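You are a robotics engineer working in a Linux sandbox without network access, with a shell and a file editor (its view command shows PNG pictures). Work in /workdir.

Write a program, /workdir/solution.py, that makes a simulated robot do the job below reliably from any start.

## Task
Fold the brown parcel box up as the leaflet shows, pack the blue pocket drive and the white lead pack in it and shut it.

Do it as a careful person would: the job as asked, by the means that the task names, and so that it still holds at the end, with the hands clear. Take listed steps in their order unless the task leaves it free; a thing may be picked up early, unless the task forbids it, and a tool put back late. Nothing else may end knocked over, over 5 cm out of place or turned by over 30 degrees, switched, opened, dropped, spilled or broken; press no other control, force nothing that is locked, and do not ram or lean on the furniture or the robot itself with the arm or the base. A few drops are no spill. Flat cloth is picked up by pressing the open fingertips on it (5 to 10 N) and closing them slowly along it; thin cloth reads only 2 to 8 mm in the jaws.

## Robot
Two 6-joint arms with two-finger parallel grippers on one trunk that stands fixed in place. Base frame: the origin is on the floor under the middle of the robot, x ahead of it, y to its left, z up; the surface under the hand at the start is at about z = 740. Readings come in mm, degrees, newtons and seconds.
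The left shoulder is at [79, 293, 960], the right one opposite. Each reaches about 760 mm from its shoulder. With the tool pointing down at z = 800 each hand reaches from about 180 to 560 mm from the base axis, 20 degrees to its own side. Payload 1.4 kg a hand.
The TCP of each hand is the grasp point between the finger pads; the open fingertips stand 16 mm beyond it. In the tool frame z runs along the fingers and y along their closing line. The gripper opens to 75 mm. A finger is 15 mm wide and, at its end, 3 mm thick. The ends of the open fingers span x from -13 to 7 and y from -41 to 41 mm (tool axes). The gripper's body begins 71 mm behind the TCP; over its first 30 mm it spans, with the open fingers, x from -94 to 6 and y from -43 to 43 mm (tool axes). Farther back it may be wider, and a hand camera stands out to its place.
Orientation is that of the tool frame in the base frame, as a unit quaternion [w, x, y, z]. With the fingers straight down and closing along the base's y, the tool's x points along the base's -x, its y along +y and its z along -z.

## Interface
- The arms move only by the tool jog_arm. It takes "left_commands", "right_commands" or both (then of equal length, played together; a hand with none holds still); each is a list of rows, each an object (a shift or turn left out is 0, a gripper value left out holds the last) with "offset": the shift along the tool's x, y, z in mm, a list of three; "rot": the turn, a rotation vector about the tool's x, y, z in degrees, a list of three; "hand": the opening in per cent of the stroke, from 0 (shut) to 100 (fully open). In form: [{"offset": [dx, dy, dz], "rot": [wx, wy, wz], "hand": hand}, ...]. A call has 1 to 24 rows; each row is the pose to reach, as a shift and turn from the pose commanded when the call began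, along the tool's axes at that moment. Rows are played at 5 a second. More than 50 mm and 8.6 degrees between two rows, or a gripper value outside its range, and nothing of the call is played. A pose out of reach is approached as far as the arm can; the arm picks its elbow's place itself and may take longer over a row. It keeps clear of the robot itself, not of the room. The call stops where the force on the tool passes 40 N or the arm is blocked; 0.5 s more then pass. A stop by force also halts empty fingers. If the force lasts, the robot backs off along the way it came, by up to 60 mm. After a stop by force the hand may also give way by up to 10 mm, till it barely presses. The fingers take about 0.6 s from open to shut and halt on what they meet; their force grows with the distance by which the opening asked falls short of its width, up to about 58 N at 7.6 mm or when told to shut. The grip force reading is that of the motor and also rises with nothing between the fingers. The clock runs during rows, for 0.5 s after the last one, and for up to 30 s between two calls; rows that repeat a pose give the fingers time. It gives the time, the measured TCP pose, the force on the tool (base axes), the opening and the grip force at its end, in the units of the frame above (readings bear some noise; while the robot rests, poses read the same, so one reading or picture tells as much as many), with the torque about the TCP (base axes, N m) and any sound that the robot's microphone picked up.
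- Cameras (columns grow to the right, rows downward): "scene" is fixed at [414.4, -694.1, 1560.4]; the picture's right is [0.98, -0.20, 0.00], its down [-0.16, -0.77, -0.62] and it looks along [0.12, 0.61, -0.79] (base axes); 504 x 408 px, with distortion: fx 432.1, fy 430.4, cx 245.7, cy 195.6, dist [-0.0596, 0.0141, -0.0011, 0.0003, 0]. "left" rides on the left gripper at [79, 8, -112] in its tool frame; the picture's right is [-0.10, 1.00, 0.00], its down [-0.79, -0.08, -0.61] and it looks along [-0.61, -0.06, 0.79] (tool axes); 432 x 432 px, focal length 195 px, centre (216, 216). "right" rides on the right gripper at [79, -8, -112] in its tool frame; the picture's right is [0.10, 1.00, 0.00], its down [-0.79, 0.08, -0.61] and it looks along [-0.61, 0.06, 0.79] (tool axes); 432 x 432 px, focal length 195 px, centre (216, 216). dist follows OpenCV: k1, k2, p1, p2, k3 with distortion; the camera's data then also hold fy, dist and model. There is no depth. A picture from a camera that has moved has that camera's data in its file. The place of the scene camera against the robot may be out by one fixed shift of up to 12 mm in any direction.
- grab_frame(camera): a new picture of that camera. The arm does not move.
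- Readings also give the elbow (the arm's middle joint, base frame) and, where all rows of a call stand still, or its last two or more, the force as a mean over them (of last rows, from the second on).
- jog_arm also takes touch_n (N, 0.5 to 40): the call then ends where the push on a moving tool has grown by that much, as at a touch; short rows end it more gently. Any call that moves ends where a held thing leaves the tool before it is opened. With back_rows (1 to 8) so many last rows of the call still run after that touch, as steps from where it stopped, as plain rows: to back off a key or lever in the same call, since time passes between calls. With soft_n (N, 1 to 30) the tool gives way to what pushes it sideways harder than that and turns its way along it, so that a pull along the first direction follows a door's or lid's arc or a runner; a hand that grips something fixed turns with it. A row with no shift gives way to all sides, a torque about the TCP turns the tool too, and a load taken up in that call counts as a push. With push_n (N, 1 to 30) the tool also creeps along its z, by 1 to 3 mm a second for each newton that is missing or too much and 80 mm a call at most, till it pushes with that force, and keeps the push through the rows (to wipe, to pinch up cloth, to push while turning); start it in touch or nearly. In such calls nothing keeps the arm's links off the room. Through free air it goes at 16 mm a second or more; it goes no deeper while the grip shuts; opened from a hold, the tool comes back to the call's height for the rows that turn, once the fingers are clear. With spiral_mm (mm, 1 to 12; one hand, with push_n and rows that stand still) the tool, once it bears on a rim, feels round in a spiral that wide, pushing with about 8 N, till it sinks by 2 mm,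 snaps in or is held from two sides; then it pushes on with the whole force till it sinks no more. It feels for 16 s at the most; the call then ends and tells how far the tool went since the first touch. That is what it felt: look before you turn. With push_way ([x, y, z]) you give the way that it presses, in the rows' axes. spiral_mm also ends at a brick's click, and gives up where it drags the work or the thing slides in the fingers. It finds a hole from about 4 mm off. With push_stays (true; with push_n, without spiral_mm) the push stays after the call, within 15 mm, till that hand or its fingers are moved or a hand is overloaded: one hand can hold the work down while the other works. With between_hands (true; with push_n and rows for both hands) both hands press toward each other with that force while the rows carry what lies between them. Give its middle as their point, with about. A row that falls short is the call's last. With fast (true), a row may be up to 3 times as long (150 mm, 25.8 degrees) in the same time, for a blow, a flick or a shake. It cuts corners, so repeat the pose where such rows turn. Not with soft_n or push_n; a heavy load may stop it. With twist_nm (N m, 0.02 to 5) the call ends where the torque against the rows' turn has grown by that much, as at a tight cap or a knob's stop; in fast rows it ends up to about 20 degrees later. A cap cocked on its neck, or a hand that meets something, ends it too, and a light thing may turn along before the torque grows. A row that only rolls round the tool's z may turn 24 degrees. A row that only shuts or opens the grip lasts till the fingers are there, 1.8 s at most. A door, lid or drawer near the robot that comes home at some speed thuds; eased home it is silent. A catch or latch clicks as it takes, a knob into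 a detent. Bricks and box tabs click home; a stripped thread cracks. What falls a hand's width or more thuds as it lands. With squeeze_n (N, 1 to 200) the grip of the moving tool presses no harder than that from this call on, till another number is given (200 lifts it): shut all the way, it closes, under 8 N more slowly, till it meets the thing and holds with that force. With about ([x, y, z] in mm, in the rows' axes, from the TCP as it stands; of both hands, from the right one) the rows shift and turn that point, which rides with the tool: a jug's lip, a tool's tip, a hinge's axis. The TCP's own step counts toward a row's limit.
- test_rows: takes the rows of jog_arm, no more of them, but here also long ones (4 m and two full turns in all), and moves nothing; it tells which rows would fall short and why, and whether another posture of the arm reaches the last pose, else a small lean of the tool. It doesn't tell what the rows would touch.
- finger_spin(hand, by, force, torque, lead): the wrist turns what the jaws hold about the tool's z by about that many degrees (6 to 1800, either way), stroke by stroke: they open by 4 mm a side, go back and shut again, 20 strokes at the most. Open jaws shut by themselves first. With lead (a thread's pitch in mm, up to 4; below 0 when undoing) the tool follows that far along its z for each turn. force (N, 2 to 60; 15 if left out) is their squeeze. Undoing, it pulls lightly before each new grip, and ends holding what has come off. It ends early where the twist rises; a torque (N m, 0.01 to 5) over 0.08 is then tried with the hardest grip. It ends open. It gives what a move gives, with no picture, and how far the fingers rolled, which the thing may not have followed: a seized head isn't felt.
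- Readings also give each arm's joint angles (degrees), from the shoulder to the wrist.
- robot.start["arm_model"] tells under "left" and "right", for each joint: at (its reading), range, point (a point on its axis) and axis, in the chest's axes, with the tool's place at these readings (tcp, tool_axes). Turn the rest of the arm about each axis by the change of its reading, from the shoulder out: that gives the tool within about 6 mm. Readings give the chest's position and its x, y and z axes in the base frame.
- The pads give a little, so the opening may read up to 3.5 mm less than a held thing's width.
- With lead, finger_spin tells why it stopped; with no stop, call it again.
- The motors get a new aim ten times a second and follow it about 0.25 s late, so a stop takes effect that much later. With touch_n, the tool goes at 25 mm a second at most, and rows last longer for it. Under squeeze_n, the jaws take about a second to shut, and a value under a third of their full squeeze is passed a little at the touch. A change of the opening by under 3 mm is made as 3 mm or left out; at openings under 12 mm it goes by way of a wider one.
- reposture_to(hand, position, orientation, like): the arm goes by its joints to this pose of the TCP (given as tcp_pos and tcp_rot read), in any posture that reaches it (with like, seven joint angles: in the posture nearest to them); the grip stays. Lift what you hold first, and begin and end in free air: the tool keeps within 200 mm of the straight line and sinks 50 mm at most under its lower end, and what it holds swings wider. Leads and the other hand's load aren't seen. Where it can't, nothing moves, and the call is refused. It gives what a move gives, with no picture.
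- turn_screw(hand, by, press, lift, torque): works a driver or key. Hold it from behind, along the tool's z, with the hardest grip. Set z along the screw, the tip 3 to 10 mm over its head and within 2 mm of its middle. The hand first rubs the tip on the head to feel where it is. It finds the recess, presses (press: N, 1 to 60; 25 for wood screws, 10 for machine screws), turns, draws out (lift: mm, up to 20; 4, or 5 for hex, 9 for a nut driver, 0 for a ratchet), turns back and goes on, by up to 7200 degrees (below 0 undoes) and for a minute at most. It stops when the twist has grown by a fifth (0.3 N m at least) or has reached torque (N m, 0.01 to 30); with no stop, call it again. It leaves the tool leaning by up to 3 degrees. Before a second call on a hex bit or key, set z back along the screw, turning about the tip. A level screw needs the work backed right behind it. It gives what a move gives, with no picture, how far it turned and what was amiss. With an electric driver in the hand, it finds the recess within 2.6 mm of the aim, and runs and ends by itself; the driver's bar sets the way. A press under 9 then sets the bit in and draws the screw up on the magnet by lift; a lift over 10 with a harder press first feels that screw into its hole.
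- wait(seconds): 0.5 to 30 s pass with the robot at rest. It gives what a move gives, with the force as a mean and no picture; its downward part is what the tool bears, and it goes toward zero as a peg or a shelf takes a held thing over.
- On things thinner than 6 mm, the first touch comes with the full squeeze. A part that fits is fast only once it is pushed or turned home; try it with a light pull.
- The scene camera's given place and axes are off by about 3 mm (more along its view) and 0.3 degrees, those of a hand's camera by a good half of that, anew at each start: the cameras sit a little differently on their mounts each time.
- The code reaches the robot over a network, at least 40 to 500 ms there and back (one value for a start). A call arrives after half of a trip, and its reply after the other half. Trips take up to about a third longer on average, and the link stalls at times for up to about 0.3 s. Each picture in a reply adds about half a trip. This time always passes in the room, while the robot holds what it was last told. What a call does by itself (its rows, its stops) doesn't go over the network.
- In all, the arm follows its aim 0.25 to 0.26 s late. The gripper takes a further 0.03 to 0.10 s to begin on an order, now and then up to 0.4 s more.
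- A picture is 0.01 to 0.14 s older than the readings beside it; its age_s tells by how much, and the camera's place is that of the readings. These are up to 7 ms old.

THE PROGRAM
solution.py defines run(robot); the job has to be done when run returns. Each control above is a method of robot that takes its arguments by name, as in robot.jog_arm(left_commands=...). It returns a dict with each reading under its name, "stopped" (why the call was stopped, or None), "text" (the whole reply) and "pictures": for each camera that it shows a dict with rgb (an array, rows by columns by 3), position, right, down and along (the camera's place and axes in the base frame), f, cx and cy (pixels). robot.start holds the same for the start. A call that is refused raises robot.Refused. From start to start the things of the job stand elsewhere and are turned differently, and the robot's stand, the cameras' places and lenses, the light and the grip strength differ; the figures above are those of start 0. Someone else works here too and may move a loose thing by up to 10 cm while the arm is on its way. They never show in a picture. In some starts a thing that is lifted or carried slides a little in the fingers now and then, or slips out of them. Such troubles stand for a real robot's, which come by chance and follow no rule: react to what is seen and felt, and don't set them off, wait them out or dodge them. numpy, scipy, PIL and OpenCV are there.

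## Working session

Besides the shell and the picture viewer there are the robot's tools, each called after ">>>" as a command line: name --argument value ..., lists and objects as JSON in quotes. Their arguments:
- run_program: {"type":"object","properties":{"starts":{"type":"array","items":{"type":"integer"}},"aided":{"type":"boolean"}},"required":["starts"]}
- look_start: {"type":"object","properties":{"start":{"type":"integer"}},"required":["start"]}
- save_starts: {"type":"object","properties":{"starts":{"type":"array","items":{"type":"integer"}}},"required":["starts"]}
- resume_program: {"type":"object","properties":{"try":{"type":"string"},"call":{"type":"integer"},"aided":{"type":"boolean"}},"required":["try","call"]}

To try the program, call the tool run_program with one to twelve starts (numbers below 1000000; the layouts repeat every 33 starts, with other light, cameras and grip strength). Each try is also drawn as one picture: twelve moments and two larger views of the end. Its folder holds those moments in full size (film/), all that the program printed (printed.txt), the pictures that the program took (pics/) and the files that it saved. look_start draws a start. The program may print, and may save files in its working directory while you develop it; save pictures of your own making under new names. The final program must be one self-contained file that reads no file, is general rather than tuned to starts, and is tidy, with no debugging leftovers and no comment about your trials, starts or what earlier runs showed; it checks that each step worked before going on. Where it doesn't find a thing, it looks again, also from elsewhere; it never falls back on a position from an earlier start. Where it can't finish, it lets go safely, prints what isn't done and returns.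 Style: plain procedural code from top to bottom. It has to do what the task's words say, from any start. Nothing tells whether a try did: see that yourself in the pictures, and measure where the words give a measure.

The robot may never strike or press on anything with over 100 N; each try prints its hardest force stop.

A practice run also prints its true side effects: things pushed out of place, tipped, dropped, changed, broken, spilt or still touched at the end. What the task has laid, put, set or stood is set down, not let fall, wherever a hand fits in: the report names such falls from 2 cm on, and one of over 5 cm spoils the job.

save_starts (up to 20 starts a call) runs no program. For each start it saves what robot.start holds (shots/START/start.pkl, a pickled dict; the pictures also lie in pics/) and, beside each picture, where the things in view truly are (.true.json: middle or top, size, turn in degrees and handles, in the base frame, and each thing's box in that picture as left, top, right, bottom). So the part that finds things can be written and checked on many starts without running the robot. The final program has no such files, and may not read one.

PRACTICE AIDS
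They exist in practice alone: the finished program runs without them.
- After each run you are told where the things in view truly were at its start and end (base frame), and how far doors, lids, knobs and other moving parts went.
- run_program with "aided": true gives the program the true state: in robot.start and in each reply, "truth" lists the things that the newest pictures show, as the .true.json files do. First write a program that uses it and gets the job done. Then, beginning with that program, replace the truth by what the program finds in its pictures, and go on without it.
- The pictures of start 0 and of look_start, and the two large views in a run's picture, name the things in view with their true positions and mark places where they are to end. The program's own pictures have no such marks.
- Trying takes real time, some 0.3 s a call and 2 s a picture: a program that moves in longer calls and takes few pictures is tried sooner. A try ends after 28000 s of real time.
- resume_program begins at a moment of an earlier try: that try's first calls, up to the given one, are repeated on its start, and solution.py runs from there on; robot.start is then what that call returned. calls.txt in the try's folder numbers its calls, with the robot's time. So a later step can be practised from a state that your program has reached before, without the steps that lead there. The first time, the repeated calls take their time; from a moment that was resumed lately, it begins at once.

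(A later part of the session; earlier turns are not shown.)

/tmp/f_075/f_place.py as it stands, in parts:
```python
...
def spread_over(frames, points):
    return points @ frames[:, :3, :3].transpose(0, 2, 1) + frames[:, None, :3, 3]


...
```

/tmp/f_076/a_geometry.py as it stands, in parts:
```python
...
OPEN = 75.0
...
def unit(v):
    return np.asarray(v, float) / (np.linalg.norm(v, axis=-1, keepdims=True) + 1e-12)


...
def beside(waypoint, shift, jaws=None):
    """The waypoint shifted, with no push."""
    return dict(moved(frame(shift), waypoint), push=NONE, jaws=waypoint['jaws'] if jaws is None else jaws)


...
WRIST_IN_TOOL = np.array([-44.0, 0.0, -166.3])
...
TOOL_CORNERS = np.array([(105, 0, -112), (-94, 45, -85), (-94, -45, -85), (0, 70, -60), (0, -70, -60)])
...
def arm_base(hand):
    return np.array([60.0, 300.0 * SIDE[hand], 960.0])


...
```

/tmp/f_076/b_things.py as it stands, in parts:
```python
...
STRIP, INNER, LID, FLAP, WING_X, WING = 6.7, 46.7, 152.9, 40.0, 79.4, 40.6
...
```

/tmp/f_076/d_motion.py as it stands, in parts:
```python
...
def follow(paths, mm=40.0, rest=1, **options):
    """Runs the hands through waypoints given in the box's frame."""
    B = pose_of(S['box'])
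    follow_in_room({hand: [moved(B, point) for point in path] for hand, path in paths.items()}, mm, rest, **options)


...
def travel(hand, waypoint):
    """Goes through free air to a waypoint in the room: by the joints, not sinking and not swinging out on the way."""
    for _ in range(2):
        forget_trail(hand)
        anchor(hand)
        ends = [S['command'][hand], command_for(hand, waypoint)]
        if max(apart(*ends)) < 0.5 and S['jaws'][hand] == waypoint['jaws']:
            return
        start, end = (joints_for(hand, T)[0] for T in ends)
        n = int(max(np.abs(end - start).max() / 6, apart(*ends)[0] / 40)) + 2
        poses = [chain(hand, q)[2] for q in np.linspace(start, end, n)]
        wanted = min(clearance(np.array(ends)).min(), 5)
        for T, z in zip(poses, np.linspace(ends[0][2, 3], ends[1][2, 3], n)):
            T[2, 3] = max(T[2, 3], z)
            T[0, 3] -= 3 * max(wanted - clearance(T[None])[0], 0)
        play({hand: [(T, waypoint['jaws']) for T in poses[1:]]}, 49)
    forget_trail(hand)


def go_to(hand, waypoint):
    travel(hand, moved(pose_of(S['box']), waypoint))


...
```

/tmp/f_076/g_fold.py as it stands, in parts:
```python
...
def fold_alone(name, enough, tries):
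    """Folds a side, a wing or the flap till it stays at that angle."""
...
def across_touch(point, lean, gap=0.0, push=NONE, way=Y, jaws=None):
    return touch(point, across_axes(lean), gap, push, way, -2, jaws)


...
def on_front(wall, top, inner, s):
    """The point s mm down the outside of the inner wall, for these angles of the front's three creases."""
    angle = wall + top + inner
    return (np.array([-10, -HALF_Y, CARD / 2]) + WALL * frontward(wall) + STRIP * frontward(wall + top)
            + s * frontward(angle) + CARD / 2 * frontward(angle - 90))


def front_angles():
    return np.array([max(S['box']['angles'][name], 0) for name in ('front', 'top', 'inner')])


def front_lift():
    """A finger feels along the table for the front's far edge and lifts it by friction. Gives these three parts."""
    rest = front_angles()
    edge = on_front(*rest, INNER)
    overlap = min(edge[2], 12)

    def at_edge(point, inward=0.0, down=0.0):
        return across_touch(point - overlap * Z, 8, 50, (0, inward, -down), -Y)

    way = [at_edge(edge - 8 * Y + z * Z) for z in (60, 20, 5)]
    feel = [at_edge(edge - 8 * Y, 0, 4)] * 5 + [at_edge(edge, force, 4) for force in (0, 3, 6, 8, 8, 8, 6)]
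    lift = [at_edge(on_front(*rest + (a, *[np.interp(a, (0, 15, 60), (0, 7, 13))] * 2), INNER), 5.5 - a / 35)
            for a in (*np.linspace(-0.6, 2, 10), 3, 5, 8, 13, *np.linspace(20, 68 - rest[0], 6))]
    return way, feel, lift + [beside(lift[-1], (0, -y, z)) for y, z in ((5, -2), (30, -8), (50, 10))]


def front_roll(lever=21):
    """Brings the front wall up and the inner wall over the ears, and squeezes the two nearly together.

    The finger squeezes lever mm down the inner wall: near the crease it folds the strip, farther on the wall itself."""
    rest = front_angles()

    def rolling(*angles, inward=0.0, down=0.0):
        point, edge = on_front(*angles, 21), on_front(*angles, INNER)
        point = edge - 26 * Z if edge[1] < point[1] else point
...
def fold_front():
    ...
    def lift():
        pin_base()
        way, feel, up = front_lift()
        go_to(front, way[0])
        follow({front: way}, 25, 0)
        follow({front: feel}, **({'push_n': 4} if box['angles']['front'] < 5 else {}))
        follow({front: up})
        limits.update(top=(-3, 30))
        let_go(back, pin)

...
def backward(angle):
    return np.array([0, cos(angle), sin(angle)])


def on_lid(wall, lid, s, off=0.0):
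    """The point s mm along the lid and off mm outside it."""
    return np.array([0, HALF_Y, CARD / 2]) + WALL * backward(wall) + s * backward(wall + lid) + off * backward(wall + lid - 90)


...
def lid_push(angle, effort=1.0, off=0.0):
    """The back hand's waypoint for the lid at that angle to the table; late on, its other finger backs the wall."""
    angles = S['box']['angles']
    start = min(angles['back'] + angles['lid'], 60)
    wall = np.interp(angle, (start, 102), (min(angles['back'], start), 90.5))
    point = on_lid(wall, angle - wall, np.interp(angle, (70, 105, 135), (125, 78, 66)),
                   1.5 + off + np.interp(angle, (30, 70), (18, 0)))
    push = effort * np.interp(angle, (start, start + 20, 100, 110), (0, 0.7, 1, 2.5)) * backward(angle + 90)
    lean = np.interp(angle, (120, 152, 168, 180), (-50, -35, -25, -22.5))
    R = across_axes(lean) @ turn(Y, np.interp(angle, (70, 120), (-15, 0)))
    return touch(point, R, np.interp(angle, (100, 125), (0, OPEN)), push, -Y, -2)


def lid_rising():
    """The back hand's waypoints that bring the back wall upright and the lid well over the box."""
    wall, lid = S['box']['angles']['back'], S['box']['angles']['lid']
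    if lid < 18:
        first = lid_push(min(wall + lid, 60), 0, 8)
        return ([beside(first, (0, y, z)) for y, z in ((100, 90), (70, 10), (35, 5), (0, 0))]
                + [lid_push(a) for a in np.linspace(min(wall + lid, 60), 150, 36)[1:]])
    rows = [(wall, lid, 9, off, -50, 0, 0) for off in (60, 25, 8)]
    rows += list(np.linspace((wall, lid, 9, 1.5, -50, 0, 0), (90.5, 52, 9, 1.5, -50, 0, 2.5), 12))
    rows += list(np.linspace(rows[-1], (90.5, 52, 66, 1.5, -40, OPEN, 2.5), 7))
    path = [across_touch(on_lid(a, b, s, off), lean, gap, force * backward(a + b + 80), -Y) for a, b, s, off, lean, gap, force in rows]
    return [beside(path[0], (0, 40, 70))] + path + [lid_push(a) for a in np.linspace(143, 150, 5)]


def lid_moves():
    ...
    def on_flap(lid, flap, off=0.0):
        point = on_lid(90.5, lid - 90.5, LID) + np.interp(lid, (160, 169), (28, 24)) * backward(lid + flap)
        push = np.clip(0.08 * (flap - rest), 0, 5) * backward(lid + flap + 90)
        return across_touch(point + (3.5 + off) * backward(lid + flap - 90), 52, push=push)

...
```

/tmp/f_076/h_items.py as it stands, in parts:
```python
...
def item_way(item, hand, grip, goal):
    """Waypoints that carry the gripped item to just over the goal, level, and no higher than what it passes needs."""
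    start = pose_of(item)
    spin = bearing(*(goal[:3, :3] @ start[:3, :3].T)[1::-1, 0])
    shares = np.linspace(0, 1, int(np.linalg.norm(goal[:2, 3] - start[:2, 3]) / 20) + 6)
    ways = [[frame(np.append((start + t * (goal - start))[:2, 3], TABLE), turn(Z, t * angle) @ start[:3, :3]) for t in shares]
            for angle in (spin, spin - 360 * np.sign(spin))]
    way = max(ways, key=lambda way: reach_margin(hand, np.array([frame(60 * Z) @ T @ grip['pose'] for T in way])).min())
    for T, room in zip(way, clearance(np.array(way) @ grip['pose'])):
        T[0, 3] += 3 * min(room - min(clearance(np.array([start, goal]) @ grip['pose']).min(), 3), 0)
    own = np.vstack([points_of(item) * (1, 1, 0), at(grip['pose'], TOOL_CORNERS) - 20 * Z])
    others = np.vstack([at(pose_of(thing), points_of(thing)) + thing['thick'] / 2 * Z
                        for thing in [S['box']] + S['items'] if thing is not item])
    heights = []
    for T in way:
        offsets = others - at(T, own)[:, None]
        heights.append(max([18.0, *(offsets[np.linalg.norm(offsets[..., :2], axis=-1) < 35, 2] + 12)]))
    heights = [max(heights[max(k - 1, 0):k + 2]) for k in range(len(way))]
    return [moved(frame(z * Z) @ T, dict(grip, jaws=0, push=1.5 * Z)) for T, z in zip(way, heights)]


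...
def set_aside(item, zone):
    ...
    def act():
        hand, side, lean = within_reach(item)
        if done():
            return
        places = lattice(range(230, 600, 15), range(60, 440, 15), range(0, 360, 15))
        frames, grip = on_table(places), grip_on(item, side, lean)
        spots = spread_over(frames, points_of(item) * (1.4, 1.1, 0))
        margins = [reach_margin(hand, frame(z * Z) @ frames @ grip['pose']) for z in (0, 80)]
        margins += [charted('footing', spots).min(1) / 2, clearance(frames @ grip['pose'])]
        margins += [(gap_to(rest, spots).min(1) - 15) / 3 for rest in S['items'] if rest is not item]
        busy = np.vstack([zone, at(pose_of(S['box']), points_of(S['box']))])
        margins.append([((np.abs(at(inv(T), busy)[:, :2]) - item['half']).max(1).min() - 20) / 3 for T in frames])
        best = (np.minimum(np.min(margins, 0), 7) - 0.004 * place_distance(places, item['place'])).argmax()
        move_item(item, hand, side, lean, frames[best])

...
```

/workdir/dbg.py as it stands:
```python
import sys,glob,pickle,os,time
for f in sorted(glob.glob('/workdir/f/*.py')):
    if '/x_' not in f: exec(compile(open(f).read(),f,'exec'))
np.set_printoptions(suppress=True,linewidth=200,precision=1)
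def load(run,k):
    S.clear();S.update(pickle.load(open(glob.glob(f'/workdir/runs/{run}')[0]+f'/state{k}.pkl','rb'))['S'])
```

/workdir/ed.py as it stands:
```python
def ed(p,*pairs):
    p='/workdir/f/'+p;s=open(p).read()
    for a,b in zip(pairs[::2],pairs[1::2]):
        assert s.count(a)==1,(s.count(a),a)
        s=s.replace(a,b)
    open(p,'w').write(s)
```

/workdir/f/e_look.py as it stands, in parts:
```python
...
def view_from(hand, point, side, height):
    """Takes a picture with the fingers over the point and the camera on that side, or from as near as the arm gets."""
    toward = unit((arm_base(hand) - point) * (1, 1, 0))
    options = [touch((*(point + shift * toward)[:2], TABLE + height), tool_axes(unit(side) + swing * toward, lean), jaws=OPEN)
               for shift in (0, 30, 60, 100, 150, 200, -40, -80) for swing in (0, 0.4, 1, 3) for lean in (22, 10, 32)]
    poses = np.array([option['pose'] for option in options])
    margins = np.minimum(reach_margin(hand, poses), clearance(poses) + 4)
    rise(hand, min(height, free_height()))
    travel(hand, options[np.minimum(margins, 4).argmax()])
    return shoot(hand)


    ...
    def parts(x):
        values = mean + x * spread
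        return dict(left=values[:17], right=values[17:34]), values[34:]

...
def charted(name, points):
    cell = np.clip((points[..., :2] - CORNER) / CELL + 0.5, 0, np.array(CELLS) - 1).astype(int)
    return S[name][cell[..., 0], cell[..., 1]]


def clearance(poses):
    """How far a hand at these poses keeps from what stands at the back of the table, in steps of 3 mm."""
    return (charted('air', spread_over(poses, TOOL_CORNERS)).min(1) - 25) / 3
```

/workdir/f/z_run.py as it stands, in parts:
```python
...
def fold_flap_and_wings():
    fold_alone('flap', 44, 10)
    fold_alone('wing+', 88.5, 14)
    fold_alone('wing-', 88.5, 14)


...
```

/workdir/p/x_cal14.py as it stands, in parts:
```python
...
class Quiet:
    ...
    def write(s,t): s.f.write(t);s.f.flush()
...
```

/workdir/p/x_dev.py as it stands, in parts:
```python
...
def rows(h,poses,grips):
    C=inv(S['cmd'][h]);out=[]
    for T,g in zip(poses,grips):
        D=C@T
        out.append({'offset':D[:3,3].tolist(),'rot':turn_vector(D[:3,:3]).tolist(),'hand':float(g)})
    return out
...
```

View /workdir/v/room.png

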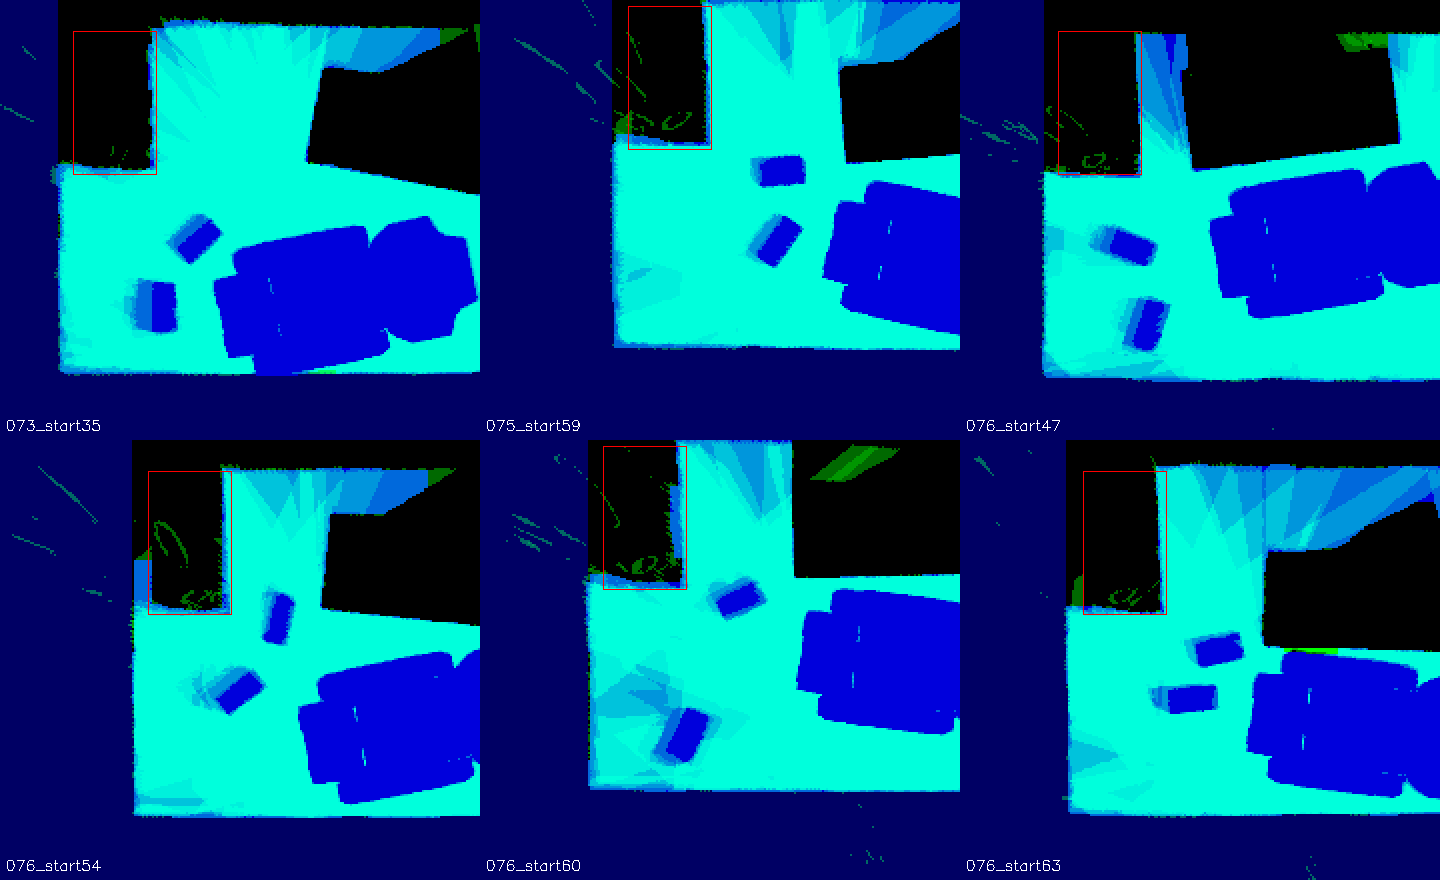

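```bash
cd /workdir && python3 - <<'E'
from ed import ed
ed('e_look.py','''def clearance(poses):
    """How far a hand at these poses keeps from what stands at the back of the table, in steps of 3 mm."""
    return (charted('air', spread_over(poses, TOOL_CORNERS)).min(1) - 25) / 3''','''def clearance(hand, poses):
    """How far the hand and its wrist motor keep from what stands at the back of the table, in steps of 3 mm."""
    wrist = spread_over(poses, WRIST_IN_TOOL[None])
    motor = wrist + 105 * unit((wrist - arm_base(hand)) * (1, 1, 0))
    outline = np.vstack([TOOL_CORNERS, (-90, 72, -55), (-90, -72, -55)])
    return (charted('air', np.hstack([spread_over(poses, outline), motor])).min(1) - 25) / 3''',
'clearance(poses) + 4','clearance(hand, poses) + 4')
ed('d_motion.py','clearance(np.array(ends))','clearance(hand, np.array(ends))','clearance(T[None])','clearance(hand, T[None])')
ed('f_place.py','clearance(poses)','clearance(hand, poses)')
ed('h_items.py','clearance(poses)','clearance(hand, poses)','clearance(np.array(way) @','clearance(hand, np.array(way) @','clearance(np.array([start, goal])','clearance(hand, np.array([start, goal])','clearance(frames @','clearance(hand, frames @')
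s=open('f/g_fold.py').read()
a=s.index('def front_lift():');b=s.index('def front_roll(')
s=s[:a]+'''def front_lift(high=True):
    """A finger feels along the table for the front's far edge and lifts it by friction. Gives these three parts.

    From an edge that lies quite flat the fingertip soon slips; a low lift leaves the edge ajar for the high one."""
    rest = front_angles()
    edge, down = on_front(*rest, INNER), 4 if high else 2
    overlap = min(edge[2], 12)

    def at_edge(point, inward=0.0, down=0.0):
        return across_touch(point - overlap * Z, 8, 50, (0, inward, -down), -Y)

    way = [at_edge(edge - 8 * Y + z * Z) for z in (60, 20, 5)]
    feel = [at_edge(edge - 8 * Y, 0, down)] * 5 + [at_edge(edge, force, down) for force in (0, 3, 6, 8, 8, 8, 10 - down)]
    start = (*np.linspace(-0.6, 2, 10), 3, 5)
    if not high:
        lift = [at_edge(on_front(*rest + (a, 0, 0), INNER), 8) for a in (*start, 6, 6)]
        return way, feel, lift + [beside(lift[-1], (0, -8, -4)), way[1]]
    lift = [at_edge(on_front(*rest + (a, *[np.interp(a, (0, 15, 60), (0, 7, 13))] * 2), INNER), 5.5 - a / 35)
            for a in (*start, 8, 13, *np.linspace(20, 68 - rest[0], 6))]
    return way, feel, lift + [beside(lift[-1], (0, -y, z)) for y, z in ((5, -2), (30, -8), (50, 10))]


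'''+s[b:]
open('f/g_fold.py','w').write(s)
ed('g_fold.py','''        way, feel, up = front_lift()
        go_to(front, way[0])
        follow({front: way}, 25, 0)
        follow({front: feel}, **({'push_n': 4} if box['angles']['front'] < 5 else {}))
        follow({front: up})
''','''        flat = box['angles']['front'] < 5
        for high in (False, True) if flat else (True,):
            way, feel, up = front_lift(high)
            go_to(front, way[0])
            follow({front: way}, 25, 0)
            follow({front: feel}, **({'push_n': 4 if high else 2} if flat else {}))
            follow({front: up})
''',
"np.interp(angle, (70, 105, 135), (125, 78, 66)),","np.interp(angle, (70, 105, 135, 150, 160), (125, 76, 62, 61, 65)),",
'''    rows = [(wall, lid, 9, off, -50, 0, 0) for off in (60, 25, 8)]
    rows += list(np.linspace((wall, lid, 9, 1.5, -50, 0, 0), (90.5, 52, 9, 1.5, -50, 0, 2.5), 12))
    rows += list(np.linspace(rows[-1], (90.5, 52, 66, 1.5, -40, OPEN, 2.5), 7))
    path = [across_touch(on_lid(a, b, s, off), lean, gap, force * backward(a + b + 80), -Y) for a, b, s, off, lean, gap, force in rows]
    return [beside(path[0], (0, 40, 70))] + path + [lid_push(a) for a in np.linspace(143, 150, 5)]
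''','''    behind = [(210, 110, 0, 0), (165, 35, 0, 0)] + [(y, 35, 0, (130 - y) / 20) for y in range(130, 89, -5)]
    behind += [(90, 42, 0, 2)] + [(90, 46, gap, 2) for gap in range(0, 76, 15)]
    lean = np.clip(lid - 102, -60, -45)
    return ([across_touch((0, y, z), lean, gap, -force * Y) for y, z, gap, force in behind]
            + [lid_push(a) for a in np.linspace(140, 150, 6)])
''',
"np.clip(0.08 * (flap - rest), 0, 5)","np.clip(0.09 * (flap - rest), 0, 6.7)")
ed('z_run.py',"fold_alone('flap', 44, 10)","fold_alone('flap', 55, 10)")
E
cat t13.py; python3 so2.py 076 8 2>/dev/null | head -150
```

```text
exec(open('dbg.py').read())
for d in sorted(glob.glob('runs/076*')):
    C=pickle.load(open(d+'/calls.pkl','rb'))
    if not os.path.exists(d+'/state8.pkl'): continue
    st=pickle.load(open(d+'/state8.pkl','rb'));n0=st['n'];fh,bh=st['S']['front hand'],st['S']['back hand']
    C=[c for c in C if c['n']>n0 and c['who'][0].startswith('act')]
    for i,c in enumerate(C):
        if len(c['tips'])==2:
            p=C[i-1];q=C[i-2];A=p['A'];lid=A['back']+A['lid']
            cre=on_lid(A['back'],A['lid'],LID);t=p['tips'][fh][0];v=t-cre
            want=lambda l,f: on_lid(90.5, l - 90.5, LID) + 28 * backward(l + f) + 3.5 * backward(l + f - 90)
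            print(d[5:],p['n'],'set',round(q['A']['flap']),'l0 %.0f/%.0f'%(q['A']['back'],q['A']['back']+q['A']['lid']),'| B%.0f l%.0f fl%.0f'%(A['back'],lid,A['flap']),'err',(t-want(150,118))[1:],'s%.0f off%.0f'%(v@backward(lid+A['flap']),v@backward(lid+A['flap']-90)),'F',p['tips'][fh][1][1:].round(),'| B%.0f l%.0f fl%.0f'%(c['A']['back'],c['A']['back']+c['A']['lid'],c['A']['flap']),'err',(c['tips'][fh][0]-want(169,118))[1:],'end',[round(C[min(i+3,len(C)-1)]['A'][k],1) for k in('back','lid','flap')])
## 076_start34
|1@49,t108  |2@58,t136  |3@220,t533  |4@311,t693 !372 lock click, click']  |5@390,t863 
457 t1017 LOOK FAILED [516 -24 150] err [ 0.8 -1.7 -0.3]
 497[480,-48,161]E7 w+=89(91); 513[480,-46,161]E7 w-=57(47);  |6@521,t1171  |7@549,t1226  |8@597,t1323 
spoil True
 601[453,-29,185] B=28(29) L=2(-0); 610[444,-11,180]; 
625 t1389 LOOK FAILED [444 -11 180] err [-2.2  0.8 -0.4] L=91(46)
 631[446,-12,180] B=50(50) L=47(46) fl=43(44); 
645 t1436 LOOK FAILED [446 -12 180] err [-0.7  0.3  0.4] L=91(51)
 651[445,-11,180] B=50(51) L=53(51) fl=43(45); 
665 t1482 LOOK FAILED [445 -11 180] err [-0.9  1.1  0.4] L=91(51)
 671[445,-11,179] B=53(51) L=49(51) fl=46(43); 
685 t1529 LOOK FAILED [445 -11 179] err [-1.3  2.1  0.1] L=91(51)
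 691[446,-13,179] B=53(51) L=50(51) fl=45(43); 
FAILED Shutting the lid did not work B51 be+:89 be-:88 fl43 F89 fe+:90 fe-:90 I90 L51 s+:90 s-:89 T89 w+:91 w-:90
## 076_start46
|1@49,t125  |2@49,t125 
170 t423 LOOK FAILED [372 -96 180] err [-59.9  -1.6  -0.9]
  |3@247,t620  |4@329,t788 !373 lock click, click']  |5@388,t928  |6@495,t1180  |7@511,t1216  |8@535,t1270 
spoil False
 539[372,-61,181]E3 B=27(29) L=2(-0); 553[372,-66,181] L=90(89); 
END t 1330.0 B88 be+:92 be-:92 fl90 F90 fe+:90 fe-:90 I97 L89 s+:89 s-:89 T82 w+:90 w-:91 {'brown': array([ 380.,  -60., -179.,    1.,    0.]), 'blue ': array([346., -59.,  91.,  11.,   0.]), 'white': array([416., -64.,  91.,  13.
## 076_start47
|1@49,t121  |2@49,t121  |3@158,t400  |4@230,t537 !264 lock click, click']  |5@280,t649 !306 act row 4 (right): 40N  |6@373,t853  |7@390,t889  |8@424,t966 
spoil True
 428[365,-62,174] B=28(30) L=1(-0); 
442 t1017 LOOK FAILED [365 -62 174] err [-0.4  1.2  0.3] L=91(47)
 448[364,-62,174] B=50(50) L=48(47) fl=43(42); !457 act row 5 (right): the force on the tool passed its limit 
Shutting the lid: stopped in row 5 (right hand): the force on the tool passed its limit at 42 N (the readings are from after the stop); the commanded pose is now the measured one.
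 !458 back_off row 2 (right): the force on the tool passed its limit !460 back_off row 3 (right): the force on the tool passed its limit 
473 t1091 LOOK FAILED [364 -62 174] err [7.1 9.9 2.3] L=91(49)
 478[356,-70,171] B=51(50) L=48(49) fl=57(56); !487 act row 5 (right): the force on the tool passed its limit 
Shutting the lid: stopped in row 5 (right hand): the force on the tool passed its limit at 41 N (the readings are from after the stop); the commanded pose is now the measured one.
 !488 back_off row 2 (right): the force on the tool passed its limit 
502 t1162 LOOK FAILED [356 -70 171] err [3.7 6.6 0.7] L=91(50)
 508[350,-76,171] B=54(50) L=46(50) fl=56(50); !517 act row 5 (right): the force on the tool passed its limit 
Shutting the lid: stopped in row 5 (right hand): the force on the tool passed its limit at 44 N (the readings are from after the stop); the commanded pose is now the measured one.
 !518 back_off row 3 (right): the force on the tool passed its limit 
533 t1234 LOOK FAILED [350 -76 171] err [4.1 7.8 0.4] L=91(52)
 539[344,-84,171] B=54(50) L=49(52) fl=55(54); 
FAILED Shutting the lid did not work B50 be+:89 be-:88 fl54 F89 fe+:90 fe-:90 I94 L52 s+:90 s-:89 T85 w+:90 w-:91
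## 076_start49
|1@48,t106  |2@58,t134  |3@230,t587  |4@349,t817 
FAILED Lifting the front did not work be+:90 be-:92 fe+:98 fe-:92 s+:77 s-:83
## 076_start50
|1@49,t110  |2@49,t110 !102 act right out of reach, approached as far as the arm can: row 9 (row  |3@159,t363  |4@241,t515 !281 lock row 12 (left): 40N !312 front_press click, click']  |5@318,t682 !324 act row 16 (right): 40N  |6@415,t886  |7@431,t918  |8@457,t975 
spoil True
 461[379,-56,180] B=28(30) L=2(-0); 
475 t1024 LOOK FAILED [379 -56 180] err [-0.4  1.  -0.1] L=91(46)
 481[379,-58,180] B=50(50) L=46(46) fl=51(52); !490 act row 10 (right): the force on the tool passed its limi 
Shutting the lid: stopped in row 10 (right hand): the force on the tool passed its limit at 41 N (the readings are from after the stop); the commanded pose is now the measured one.
 !491 back_off row 2 (right): the force on the tool passed its limit 
507 t1100 LOOK FAILED [379 -58 180] err [ 2.1 -0.7 -1.1] L=91(46)
 513[377,-60,181] B=50(50) L=45(46) fl=62(60); !522 act row 10 (right): the force on the tool passed its limi 
Shutting the lid: stopped in row 10 (right hand): the force on the tool passed its limit at 41 N (the readings are from after the stop); the commanded pose is now the measured one.
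 !523 back_off row 2 (right): the force on the tool passed its limit 
539 t1172 LOOK FAILED [377 -60 181] err [ 2.9 -0.8 -0.5] L=91(50)
 545[375,-59,181] B=56(51) L=44(50) fl=59(52); 
559 t1219 LOOK FAILED [375 -59 181] err [ 0.3 -0.7 -0.4] L=91(51)
 565[374,-60,181] B=55(52) L=47(51) fl=59(51); 
FAILED Shutting the lid did not work B52 be+:89 be-:89 fl51 F89 fe+:90 fe-:90 I92 L51 s+:89 s-:89 T87 w+:90 w-:91
## 076_start54
|1@50,t126 
Setting the lead pack aside: the lead pack is not rightly in the fingers.
 !78 take row 3 (left): 40N !88 take row 2 (left): 40N !98 take row 2 (left): 40N !108 take row 3 (left): 40N 
FAILED Setting the pocket drive aside did not work
## 076_start60
|1@51,t107  |2@51,t107  |3@252,t588  |4@335,t734 !367 lock click, click']  |5@382,t835  |6@472,t1027  |7@490,t1062  |8@525,t1134 
spoil True
 529[377,-103,179]E3 B=27(29) L=3(-0); 538[381,-97,174]; 
553 t1203 LOOK FAILED [381 -97 174] err [-1.2  1.2  0.2] L=91(47)
 559[383,-97,174] B=50(50) L=47(47) fl=41(42); !568 act row 5 (right): the force on the tool passed its limit 
Shutting the lid: stopped in row 5 (right hand): the force on the tool passed its limit at 43 N (the readings are from after the stop); the commanded pose is now the measured one.
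 !569 back_off row 2 (right): the force on the tool passed its limit 
583 t1276 LOOK FAILED [383 -97 174] err [4.8 5.2 0.2] L=91(49)
 587[379,-101,173] B=51(49) L=48(49) fl=54(54); !596 act row 5 (right): the force on the tool passed its limit 
Shutting the lid: stopped in row 5 (right hand): the force on the tool passed its limit at 42 N (the readings are from after the stop); the commanded pose is now the measured one.
 !597 back_off row 3 (right): the force on the tool passed its limit !599 back_off row 3 (right): the force on the tool passed its limit 
612 t1343 LOOK FAILED [ 379 -101  173] err [8.7 8.  3.6] L=91(50)
 618[371,-109,170] B=57(50) L=43(50) fl=60(53); !627 act row 5 (right): the force on the tool passed its limit 
Shutting the lid: stopped in row 5 (right hand): the force on the tool passed its limit at 45 N (the readings are from after the stop); the commanded pose is now the measured one.
 !628 back_off row 3 (right): the force on the tool passed its limit 
643 t1415 LOOK FAILED [ 371 -109  170] err [5.7 4.7 0.2] L=91(52)
 649[365,-113,169] B=57(50) L=44(52) fl=62(53); 
FAILED Shutting the lid did not work B50 be+:89 be-:88 fl53 F89 fe+:90 fe-:90 I93 L52 s+:90 s-:89 T86 w+:90 w-:91
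## 076_start61
|1@49,t110  |2@49,t110  |3@159,t355  |4@239,t497 !284 lock click, click'] 
290 t609 LOOK FAILED [397 -88 179] err [-11.1   3.9 -53. ]
  |5@321,t672  |6@402,t837  |7@418,t870  |8@443,t925 
spoil False
 447[398,-75,183] B=27(29) L=3(-0); 461[398,-80,182] L=90(92); 
END t 979.3 B87 be+:89 be-:89 fl87 F89 fe+:90 fe-:90 I88 L92 s+:90 s-:89 T91 w+:89 w-:90 {'brown': array([ 400.,  -81., -178.,    1.,    0.]), 'blue ': array([367., -80.,  92.,  11.,   0.]), 'white': array([436., -80., -88.,  13.,
## 076_start62
|1@50,t116  |2@50,t116 !86 act row 16 (right): 40N  |3@192,t468  |4@275,t621 !362 lock click, click']  |5@377,t848  |6@460,t1030  |7@476,t1065  |8@499,t1116 
spoil True
 503[384,-132,181] B=28(29) L=2(-0); 512[388,-110,174]; 
527 t1187 LOOK FAILED [ 388 -110  174] err [-0.2  1.6 -0.4] L=91(47)
 533[389,-112,174] B=50(50) L=48(47) fl=38(40); !542 act row 7 (right): the force on the tool passed its limit 
Shutting the lid: stopped in row 7 (right hand): the force on the tool passed its limit at 41 N (the readings are from after the stop); the commanded pose is now the measured one.
 !543 back_off row 2 (right): the force on the tool passed its limit 
557 t1262 LOOK FAILED [ 389 -112  174] err [6.2 6.5 2.8] L=91(49)
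 561[382,-120,172] B=51(50) L=49(49) fl=50(51); !570 act row 6 (right): the force on the tool passed its limit 
Shutting the lid: stopped in row 6 (right hand): the force on the tool passed its limit at 41 N (the readings are from after the stop); the commanded pose is now the measured one.
 !571 back_off row 2 (right): the force on the tool passed its limit 
585 t1333 LOOK FAILED [ 382 -120  172] err [4.2 4.7 0.6] L=91(52)
 591[376,-126,171] B=55(50) L=47(52) fl=57(52); !600 act row 5 (right): the force on the tool passed its limit 
Shutting the lid: stopped in row 5 (right hand): the force on the tool passed its limit at 44 N (the readings are from after the stop); the commanded pose is now the measured one.
 !601 back_off row 3 (right): the force on the tool passed its limit 
616 t1407 LOOK FAILED [ 376 -126  171] err [7.1 7.1 2.1] L=91(52)
 621[368,-134,169] B=57(50) L=45(52) fl=60(52); 
FAILED Shutting the lid did not work B50 be+:89 be-:89 fl52 F89 fe+:90 fe-:90 I95 L52 s+:89 s-:89 T84 w+:89 w-:90
## 076_start63
|1@52,t118 !63 travel row 4 (left): the arm was blocked (forearm on somethi 
Setting the pocket drive aside: stopped in row 4 (left hand): the arm was blocked (forearm on something outside); the commanded pose is now the measured one.
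  |2@73,t170  |3@193,t466  |4@274,t608 !301 lock row 14 (left): the force on the tool passed its limit 
Locking the front wall: stopped in row 14 (left hand): the force on the tool passed its limit at 54 N (the readings are from after the stop); the commanded pose is now the measured one.
 !302 back_off row 2 (left): the force on the tool passed its limit  !323 lock click, click']  |5@340,t763  |6@429,t949  |7@457,t1006  |8@482,t1055 
spoil False
 486[379,-13,186] B=27(29) L=2(-0); 
500 t1104 LOOK FAILED [379 -13 186] err [-0.9  0.7 -0.5] L=91(44)
 506[379,-15,186] B=50(50) L=43(44) fl=44(45); 
520 t1152 LOOK FAILED [379 -15 186] err [-0.8  2.2  0.6] L=91(51)
 525[378,-17,185] B=51(51) L=51(51) fl=44(45); 
539 t1200 LOOK FAILED [378 -17 185] err [-1.5  1.1  0. ] L=91(51)
 544[378,-19,185] B=51(51) L=52(51) fl=45(45); 
558 t1247 LOOK FAILED [378 -19 185] err [-1.8  1.  -0.3] L=91(51)
 563[378,-21,185] B=51(51) L=52(51) fl=45(45); 
FAILED Shutting the lid did not work B51 be+:89 be-:88 fl45 F89 fe+:90 fe-:90 I90 L51 s+:90 s-:89 T89 w+:90 w-:90
## 076_start64
|1@50,t112  |2@50,t112  |3@191,t419  |4@272,t561 
FAILED Lifting the front did not work be+:93 be-:92 fe+:91 fe-:92 s+:82 s-:82
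## 076_start65
|1@49,t140  |2@49,t140 !71 act row 16 (right): 40N !128 act row 7 (right): 40N  |3@202,t569  |4@283,t748 !314 lock click, click']  |5@329,t868  |6@408,t1077  |7@424,t1117  |8@451,t1188 
spoil True
 455[395,-79,177]E3 B=28(30) L=2(-0); 
469 t1244 LOOK FAILED [395 -79 177] err [-0.   2.7  0.8] L=91(47)
 475[395,-81,177] B=50(50) L=48(47) fl=39(42); !484 act row 8 (right): the force on the tool passed its limit 
Shutting the lid: stopped in row 8 (right hand): the force on the tool passed its limit at 42 N (the readings are from after the stop); the commanded pose is now the measured one.
 !485 back_off row 3 (right): the force on the tool passed its limit 
499 t1331 LOOK FAILED [395 -81 177] err [6.4 8.1 2.2] L=91(50)
 504[389,-88,176] B=52(50) L=48(50) fl=55(54); 
518 t1385 LOOK FAILED [389 -88 176] err [-0.1 -0.3  0.5] L=91(52)
 525[388,-87,175] B=60(52) L=41(52) fl=57(42); 
539 t1445 LOOK FAILED [388 -87 175] err [-0.5  2.4  1.4] L=91(53)
 545[388,-88,175] B=59(52) L=43(53) fl=55(42); 
FAILED Shutting the lid did not work B52 be+:88 be-:89 fl42 F89 fe+:90 fe-:90 I92 L53 s+:89 s-:89 T87 w+:89 w-:91
```

```bash
cd /workdir && for d in runs/07[3-6]*; do echo -n "$d: "; grep -o " fl=[0-9]*([0-9-]*)" $d/out.txt | tr -d '\n' | cut -c1-120; grep "^== [678]" $d/out.txt | grep -o " fl[0-9]*" | tr -d '\n'; grep "^END\|^FAILED" $d/out.txt | grep -o " B[0-9]*\| L[0-9]*" | tr -d '\n'; echo; done 2>/dev/null | paste - - | sed 's/runs.//' ; python3 t13.py
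```

```text
073_start33:  fl=18(18) fl=53(53) fl=51(53) fl=50(46) fl=90(54) fl=90(54)	 fl53 fl46 fl46 B65 L31
073_start34:  fl=20(20) fl=54(53) fl=54(53) fl=51(46) fl=90(54) fl=90(54)	 fl53 fl46 fl46 B67 L30
073_start35:  fl=19(19) fl=53(53) fl=51(53) fl=50(46)	 fl53 fl46 fl46 B88 L91
073_start41:  fl=18(19) fl=47(48) fl=46(48) fl=42(45)	 fl48 fl45 fl45 B53 L52
073_start49:  fl=14(14) fl=48(48) fl=48(47) fl=47(45)	 fl47 fl45 fl45 B87 L91
073_start53:  fl=20(20) fl=20(20) fl=53(54) fl=51(53) fl=45(47)	 fl53 fl47 fl47 B87 L92
073_start55: 	runs/073_start58:  fl=20(20) fl=53(54) fl=51(53) fl=49(46)
 fl53 fl46 fl46 B88 L90	074_start33:  fl=11(12) fl=34(34) fl=65(68) fl=63(68) fl=47(53) fl=52(53)
 fl68 fl53 fl53 B87 L90	074_start37:  L
074_start38:  L	runs/074_start39:  fl=17(17) fl=47(46) fl=45(45) fl=43(44) fl=38(39)
 fl45 fl44 fl44 B87 L91	074_start40:  L
074_start41:  L	runs/074_start42:  fl=20(20) fl=51(52) fl=50(51) fl=47(45)
 fl51 fl45 fl45 B87 L92	074_start43:  fl=18(18) fl=51(49) fl=49(49) fl=50(45) fl=40(40)
 fl49 fl45 fl45 B88 L91	074_start44:  fl=9(10) fl=37(36) fl=66(71) fl=69(70) fl=46(55)
 fl70 fl55 fl55 B89 L91	074_start45:  L
074_start53:  fl=20(20) fl=62(55) fl=54(55) fl=47(46)	 fl55 fl46 fl46 B87 L91
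074_start55: 	runs/075_start37:  fl=18(18) fl=50(50) fl=49(50) fl=49(46)
 fl50 fl46 fl46 B87 L92	075_start46: 
075_start47:  fl=21(21) fl=59(59) fl=57(59) fl=48(48)	 fl59 fl48 B30
075_start48:  fl=20(20) fl=49(48) fl=46(48) fl=47(43)	 fl48 fl43 fl43 B87 L92
075_start50:  fl=18(18) fl=49(48) fl=46(48) fl=46(44) fl=37(38) fl=39(39) fl=42(40) fl=42(41)	 fl48 fl44 fl44 B51 L51
075_start51:  fl=22(22) fl=61(55) fl=55(55) fl=49(48)	 fl55 fl48 fl48 B88 L92
075_start52:  fl=16(16) fl=43(41) fl=61(70) fl=63(69) fl=47(53)	 fl69 fl53 fl53 B87 L90
075_start54:  fl=21(21) fl=59(58) fl=55(58) fl=49(48) fl=57(58) fl=58(58) fl=45(73) fl=75(73) fl=57(60)	 fl58 fl48 fl48 B52 L48
075_start55:  fl=16(16) fl=41(39) fl=69(69) fl=64(67) fl=49(53)	 fl67 fl53 fl53 B87 L88
075_start56:  fl=14(14) fl=39(39) fl=70(73) fl=68(73) fl=49(54)	 fl73 fl54 fl54 B87 L91
075_start57:  fl=15(15) fl=39(38) fl=58(69) fl=63(69) fl=51(54)	 fl69 fl54 fl54 B87 L90
075_start59:  fl=17(17) fl=41(40) fl=67(71) fl=64(70) fl=49(53)	 fl70 fl53 fl53 B87 L90
076_start34:  fl=19(20) fl=56(56) fl=65(56) fl=56(56) fl=49(47) fl=43(44) fl=43(45) fl=46(43) fl=45(43)	 fl56 fl47 fl47 B51 L51
076_start46:  fl=12(12) fl=36(35) fl=71(74) fl=65(73) fl=52(56)	 fl73 fl56 fl56 B88 L89
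076_start47:  fl=21(21) fl=56(56) fl=54(55) fl=43(46) fl=43(42) fl=57(56) fl=56(50) fl=55(54)	 fl55 fl46 fl46 B50 L52
076_start49:  L	runs/076_start50:  fl=9(10) fl=34(33) fl=65(69) fl=63(68) fl=51(53) fl=51(52) fl=62(60) fl=59(52) fl=59(51)
 fl68 fl53 fl53 B52 L51	076_start54: 
076_start60:  fl=21(21) fl=55(55) fl=52(55) fl=42(46) fl=41(42) fl=54(54) fl=60(53) fl=62(53)	 fl55 fl46 fl46 B50 L52
076_start61:  fl=19(19) fl=47(46) fl=45(45) fl=49(44)	 fl45 fl44 fl44 B87 L92
076_start62:  fl=17(17) fl=52(51) fl=51(51) fl=44(45) fl=38(40) fl=50(51) fl=57(52) fl=60(52)	 fl51 fl45 fl45 B50 L52
076_start63:  fl=21(21) fl=57(58) fl=55(58) fl=50(48) fl=44(45) fl=44(45) fl=45(45) fl=45(45)	 fl58 fl48 fl48 B51 L51
076_start64:  L	runs/076_start65:  fl=18(18) fl=53(54) fl=50(54) fl=46(45) fl=39(42) fl=55(54) fl=57(42) fl=55(42)
 fl54 fl45 fl45 B52 L53	
076_start34 617 set 47 l0 90/147 | B90 l149 fl70 err [-16.8   8. ] s32 off-3 F [-1.  1.] | B90 l167 fl72 err [-15.5   6. ] end [50.0, 45.7, 44.0]
076_start34 637 set 47 l0 87/161 | B88 l166 fl47 err [6.6 6.4] s-23 off7 F [ 0. -0.] | B90 l175 fl47 err [ 7.6 15.9] end [51.1, 50.6, 44.7]
076_start34 657 set 47 l0 86/162 | B86 l169 fl46 err [6.6 5.1] s-27 off11 F [ 0. -1.] | B90 l175 fl46 err [ 8.4 14.4] end [51.3, 51.0, 43.1]
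076_start34 677 set 49 l0 86/162 | B87 l172 fl46 err [6.2 5.2] s-35 off15 F [-0.  0.] | B90 l175 fl46 err [ 7.7 14.6] end [51.3, 51.3, 43.0]
076_start46 545 set 56 l0 91/148 | B90 l148 fl111 err [4.  4.8] s27 off-2 F [-3.  2.] | B89 l165 fl114 err [ 3.6 10.9] end [87.5, 88.8, 90.1]
076_start47 434 set 46 l0 91/148 | B90 l150 fl74 err [-16.3   7.6] s30 off-1 F [-2.  2.] | B90 l169 fl70 err [-16.6   6.7] end [50.0, 46.9, 42.5]
076_start47 454 set 46 l0 91/160 | B90 l175 fl45 err [6.1 4.8] s-43 off17 F [-1.  1.] | B91 l176 fl45 err [ 7.9 13.9] end [49.5, 49.3, 55.8]
076_start47 484 set 56 l0 91/156 | B90 l176 fl41 err [5.5 6.2] s-43 off22 F [-0.  0.] | B91 l176 fl41 err [ 7.3 13.6] end [49.7, 50.1, 50.4]
076_start47 514 set 59 l0 90/160 | B90 l176 fl42 err [6.5 3.9] s-43 off19 F [-1.  1.] | B91 l176 fl42 err [ 6.9 13. ] end [90.8, 85.1, 41.3]
076_start50 467 set 53 l0 91/148 | B90 l149 fl75 err [-14.3  10.6] s29 off-1 F [-1.  2.] | B90 l168 fl74 err [-13.9   9.8] end [50.1, 46.0, 51.6]
076_start50 487 set 52 l0 91/153 | B91 l142 fl116 err [6.4 6.3] s41 off2 F [-2.  1.] | B91 l153 fl102 err [ 7.6 15.4] end [49.2, 45.6, 60.3]
076_start50 519 set 60 l0 91/160 | B91 l161 fl60 err [4.8 5.5] s-12 off-5 F [-1.  1.] | B91 l174 fl52 err [ 6.8 14.4] end [51.4, 49.8, 51.8]
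076_start50 551 set 63 l0 90/156 | B89 l169 fl63 err [5.7 6.3] s-32 off2 F [0. 2.] | B91 l175 fl51 err [ 6.  14.4] end [51.6, 51.1, 51.4]
076_start60 545 set 46 l0 90/149 | B90 l150 fl69 err [-15.9   7.9] s28 off-3 F [-2.  1.] | B90 l168 fl67 err [-16.2   7.7] end [50.1, 46.7, 42.3]
076_start60 565 set 45 l0 90/160 | B90 l176 fl44 err [6.1 6.2] s-44 off19 F [-1.  2.] | B91 l176 fl44 err [ 7.5 14.2] end [49.4, 49.0, 54.2]
076_start60 593 set 56 l0 90/159 | B90 l175 fl48 err [6.1 4.5] s-43 off15 F [ 1. -1.] | B91 l175 fl45 err [ 6.9 13.7] end [49.8, 50.2, 53.0]
076_start60 624 set 58 l0 90/160 | B90 l175 fl47 err [5.7 5.9] s-43 off17 F [-1.  2.] | B91 l176 fl43 err [ 7.5 14.5] end [90.8, 85.1, 41.7]
076_start61 453 set 44 l0 90/148 | B84 l152 fl96 err [2.8 3.8] s20 off-3 F [-6.  2.] | B87 l171 fl92 err [ 4.4 10.1] end [87.4, 92.5, 87.1]
076_start62 519 set 45 l0 91/149 | B90 l150 fl70 err [-16.    6.5] s30 off-3 F [-2.  1.] | B88 l168 fl66 err [-15.3   6.1] end [50.1, 47.1, 39.5]
076_start62 539 set 44 l0 90/159 | B90 l167 fl45 err [6.3 6.4] s-27 off8 F [-1.  2.] | B91 l176 fl45 err [ 8.7 14.6] end [49.5, 49.2, 51.3]
076_start62 567 set 56 l0 90/160 | B89 l174 fl47 err [6.9 6.7] s-41 off16 F [-1.  1.] | B91 l176 fl42 err [ 9.6 14.4] end [50.4, 52.1, 51.6]
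076_start62 597 set 59 l0 90/160 | B89 l175 fl44 err [7.9 4.2] s-42 off17 F [-2.  1.] | B91 l176 fl40 err [ 8.4 13.3] end [90.7, 85.6, 39.0]
076_start63 492 set 48 l0 91/143 | B91 l143 fl57 err [ 1.2 -0.2] s27 off-36 F [-5. -1.] | B91 l156 fl66 err [-0.4  5. ] end [49.3, 43.7, 44.7]
076_start63 512 set 48 l0 91/156 | B91 l168 fl49 err [5.4 6.2] s-29 off8 F [1. 1.] | B91 l175 fl47 err [ 6.5 13.8] end [50.9, 50.6, 44.6]
076_start63 531 set 56 l0 90/156 | B89 l174 fl53 err [6.3 6.8] s-42 off12 F [-1.  1.] | B90 l175 fl45 err [ 6.4 14.6] end [50.8, 51.2, 44.6]
076_start63 550 set 56 l0 90/160 | B89 l174 fl52 err [5.4 6.7] s-41 off13 F [-0.  1.] | B90 l175 fl46 err [ 6.5 14.8] end [51.3, 51.2, 44.6]
076_start65 461 set 45 l0 91/149 | B90 l150 fl70 err [-17.7   7.8] s29 off-1 F [-2.  1.] | B89 l169 fl69 err [-15.2   7.5] end [50.4, 47.4, 41.7]
076_start65 481 set 46 l0 90/159 | B90 l164 fl47 err [6.4 6.6] s-21 off3 F [-1.  0.] | B91 l175 fl47 err [ 7.1 13.7] end [49.7, 49.8, 53.9]
076_start65 510 set 60 l0 90/160 | B90 l173 fl51 err [4.7 4.5] s-38 off11 F [-1.  1.] | B91 l176 fl42 err [ 5.1 11. ] end [52.3, 52.2, 41.7]
076_start65 531 set 50 l0 87/160 | B87 l175 fl44 err [5.2 6.9] s-40 off21 F [0. 0.] | B91 l176 fl40 err [ 6.5 13. ] end [52.4, 53.1, 41.7]
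```

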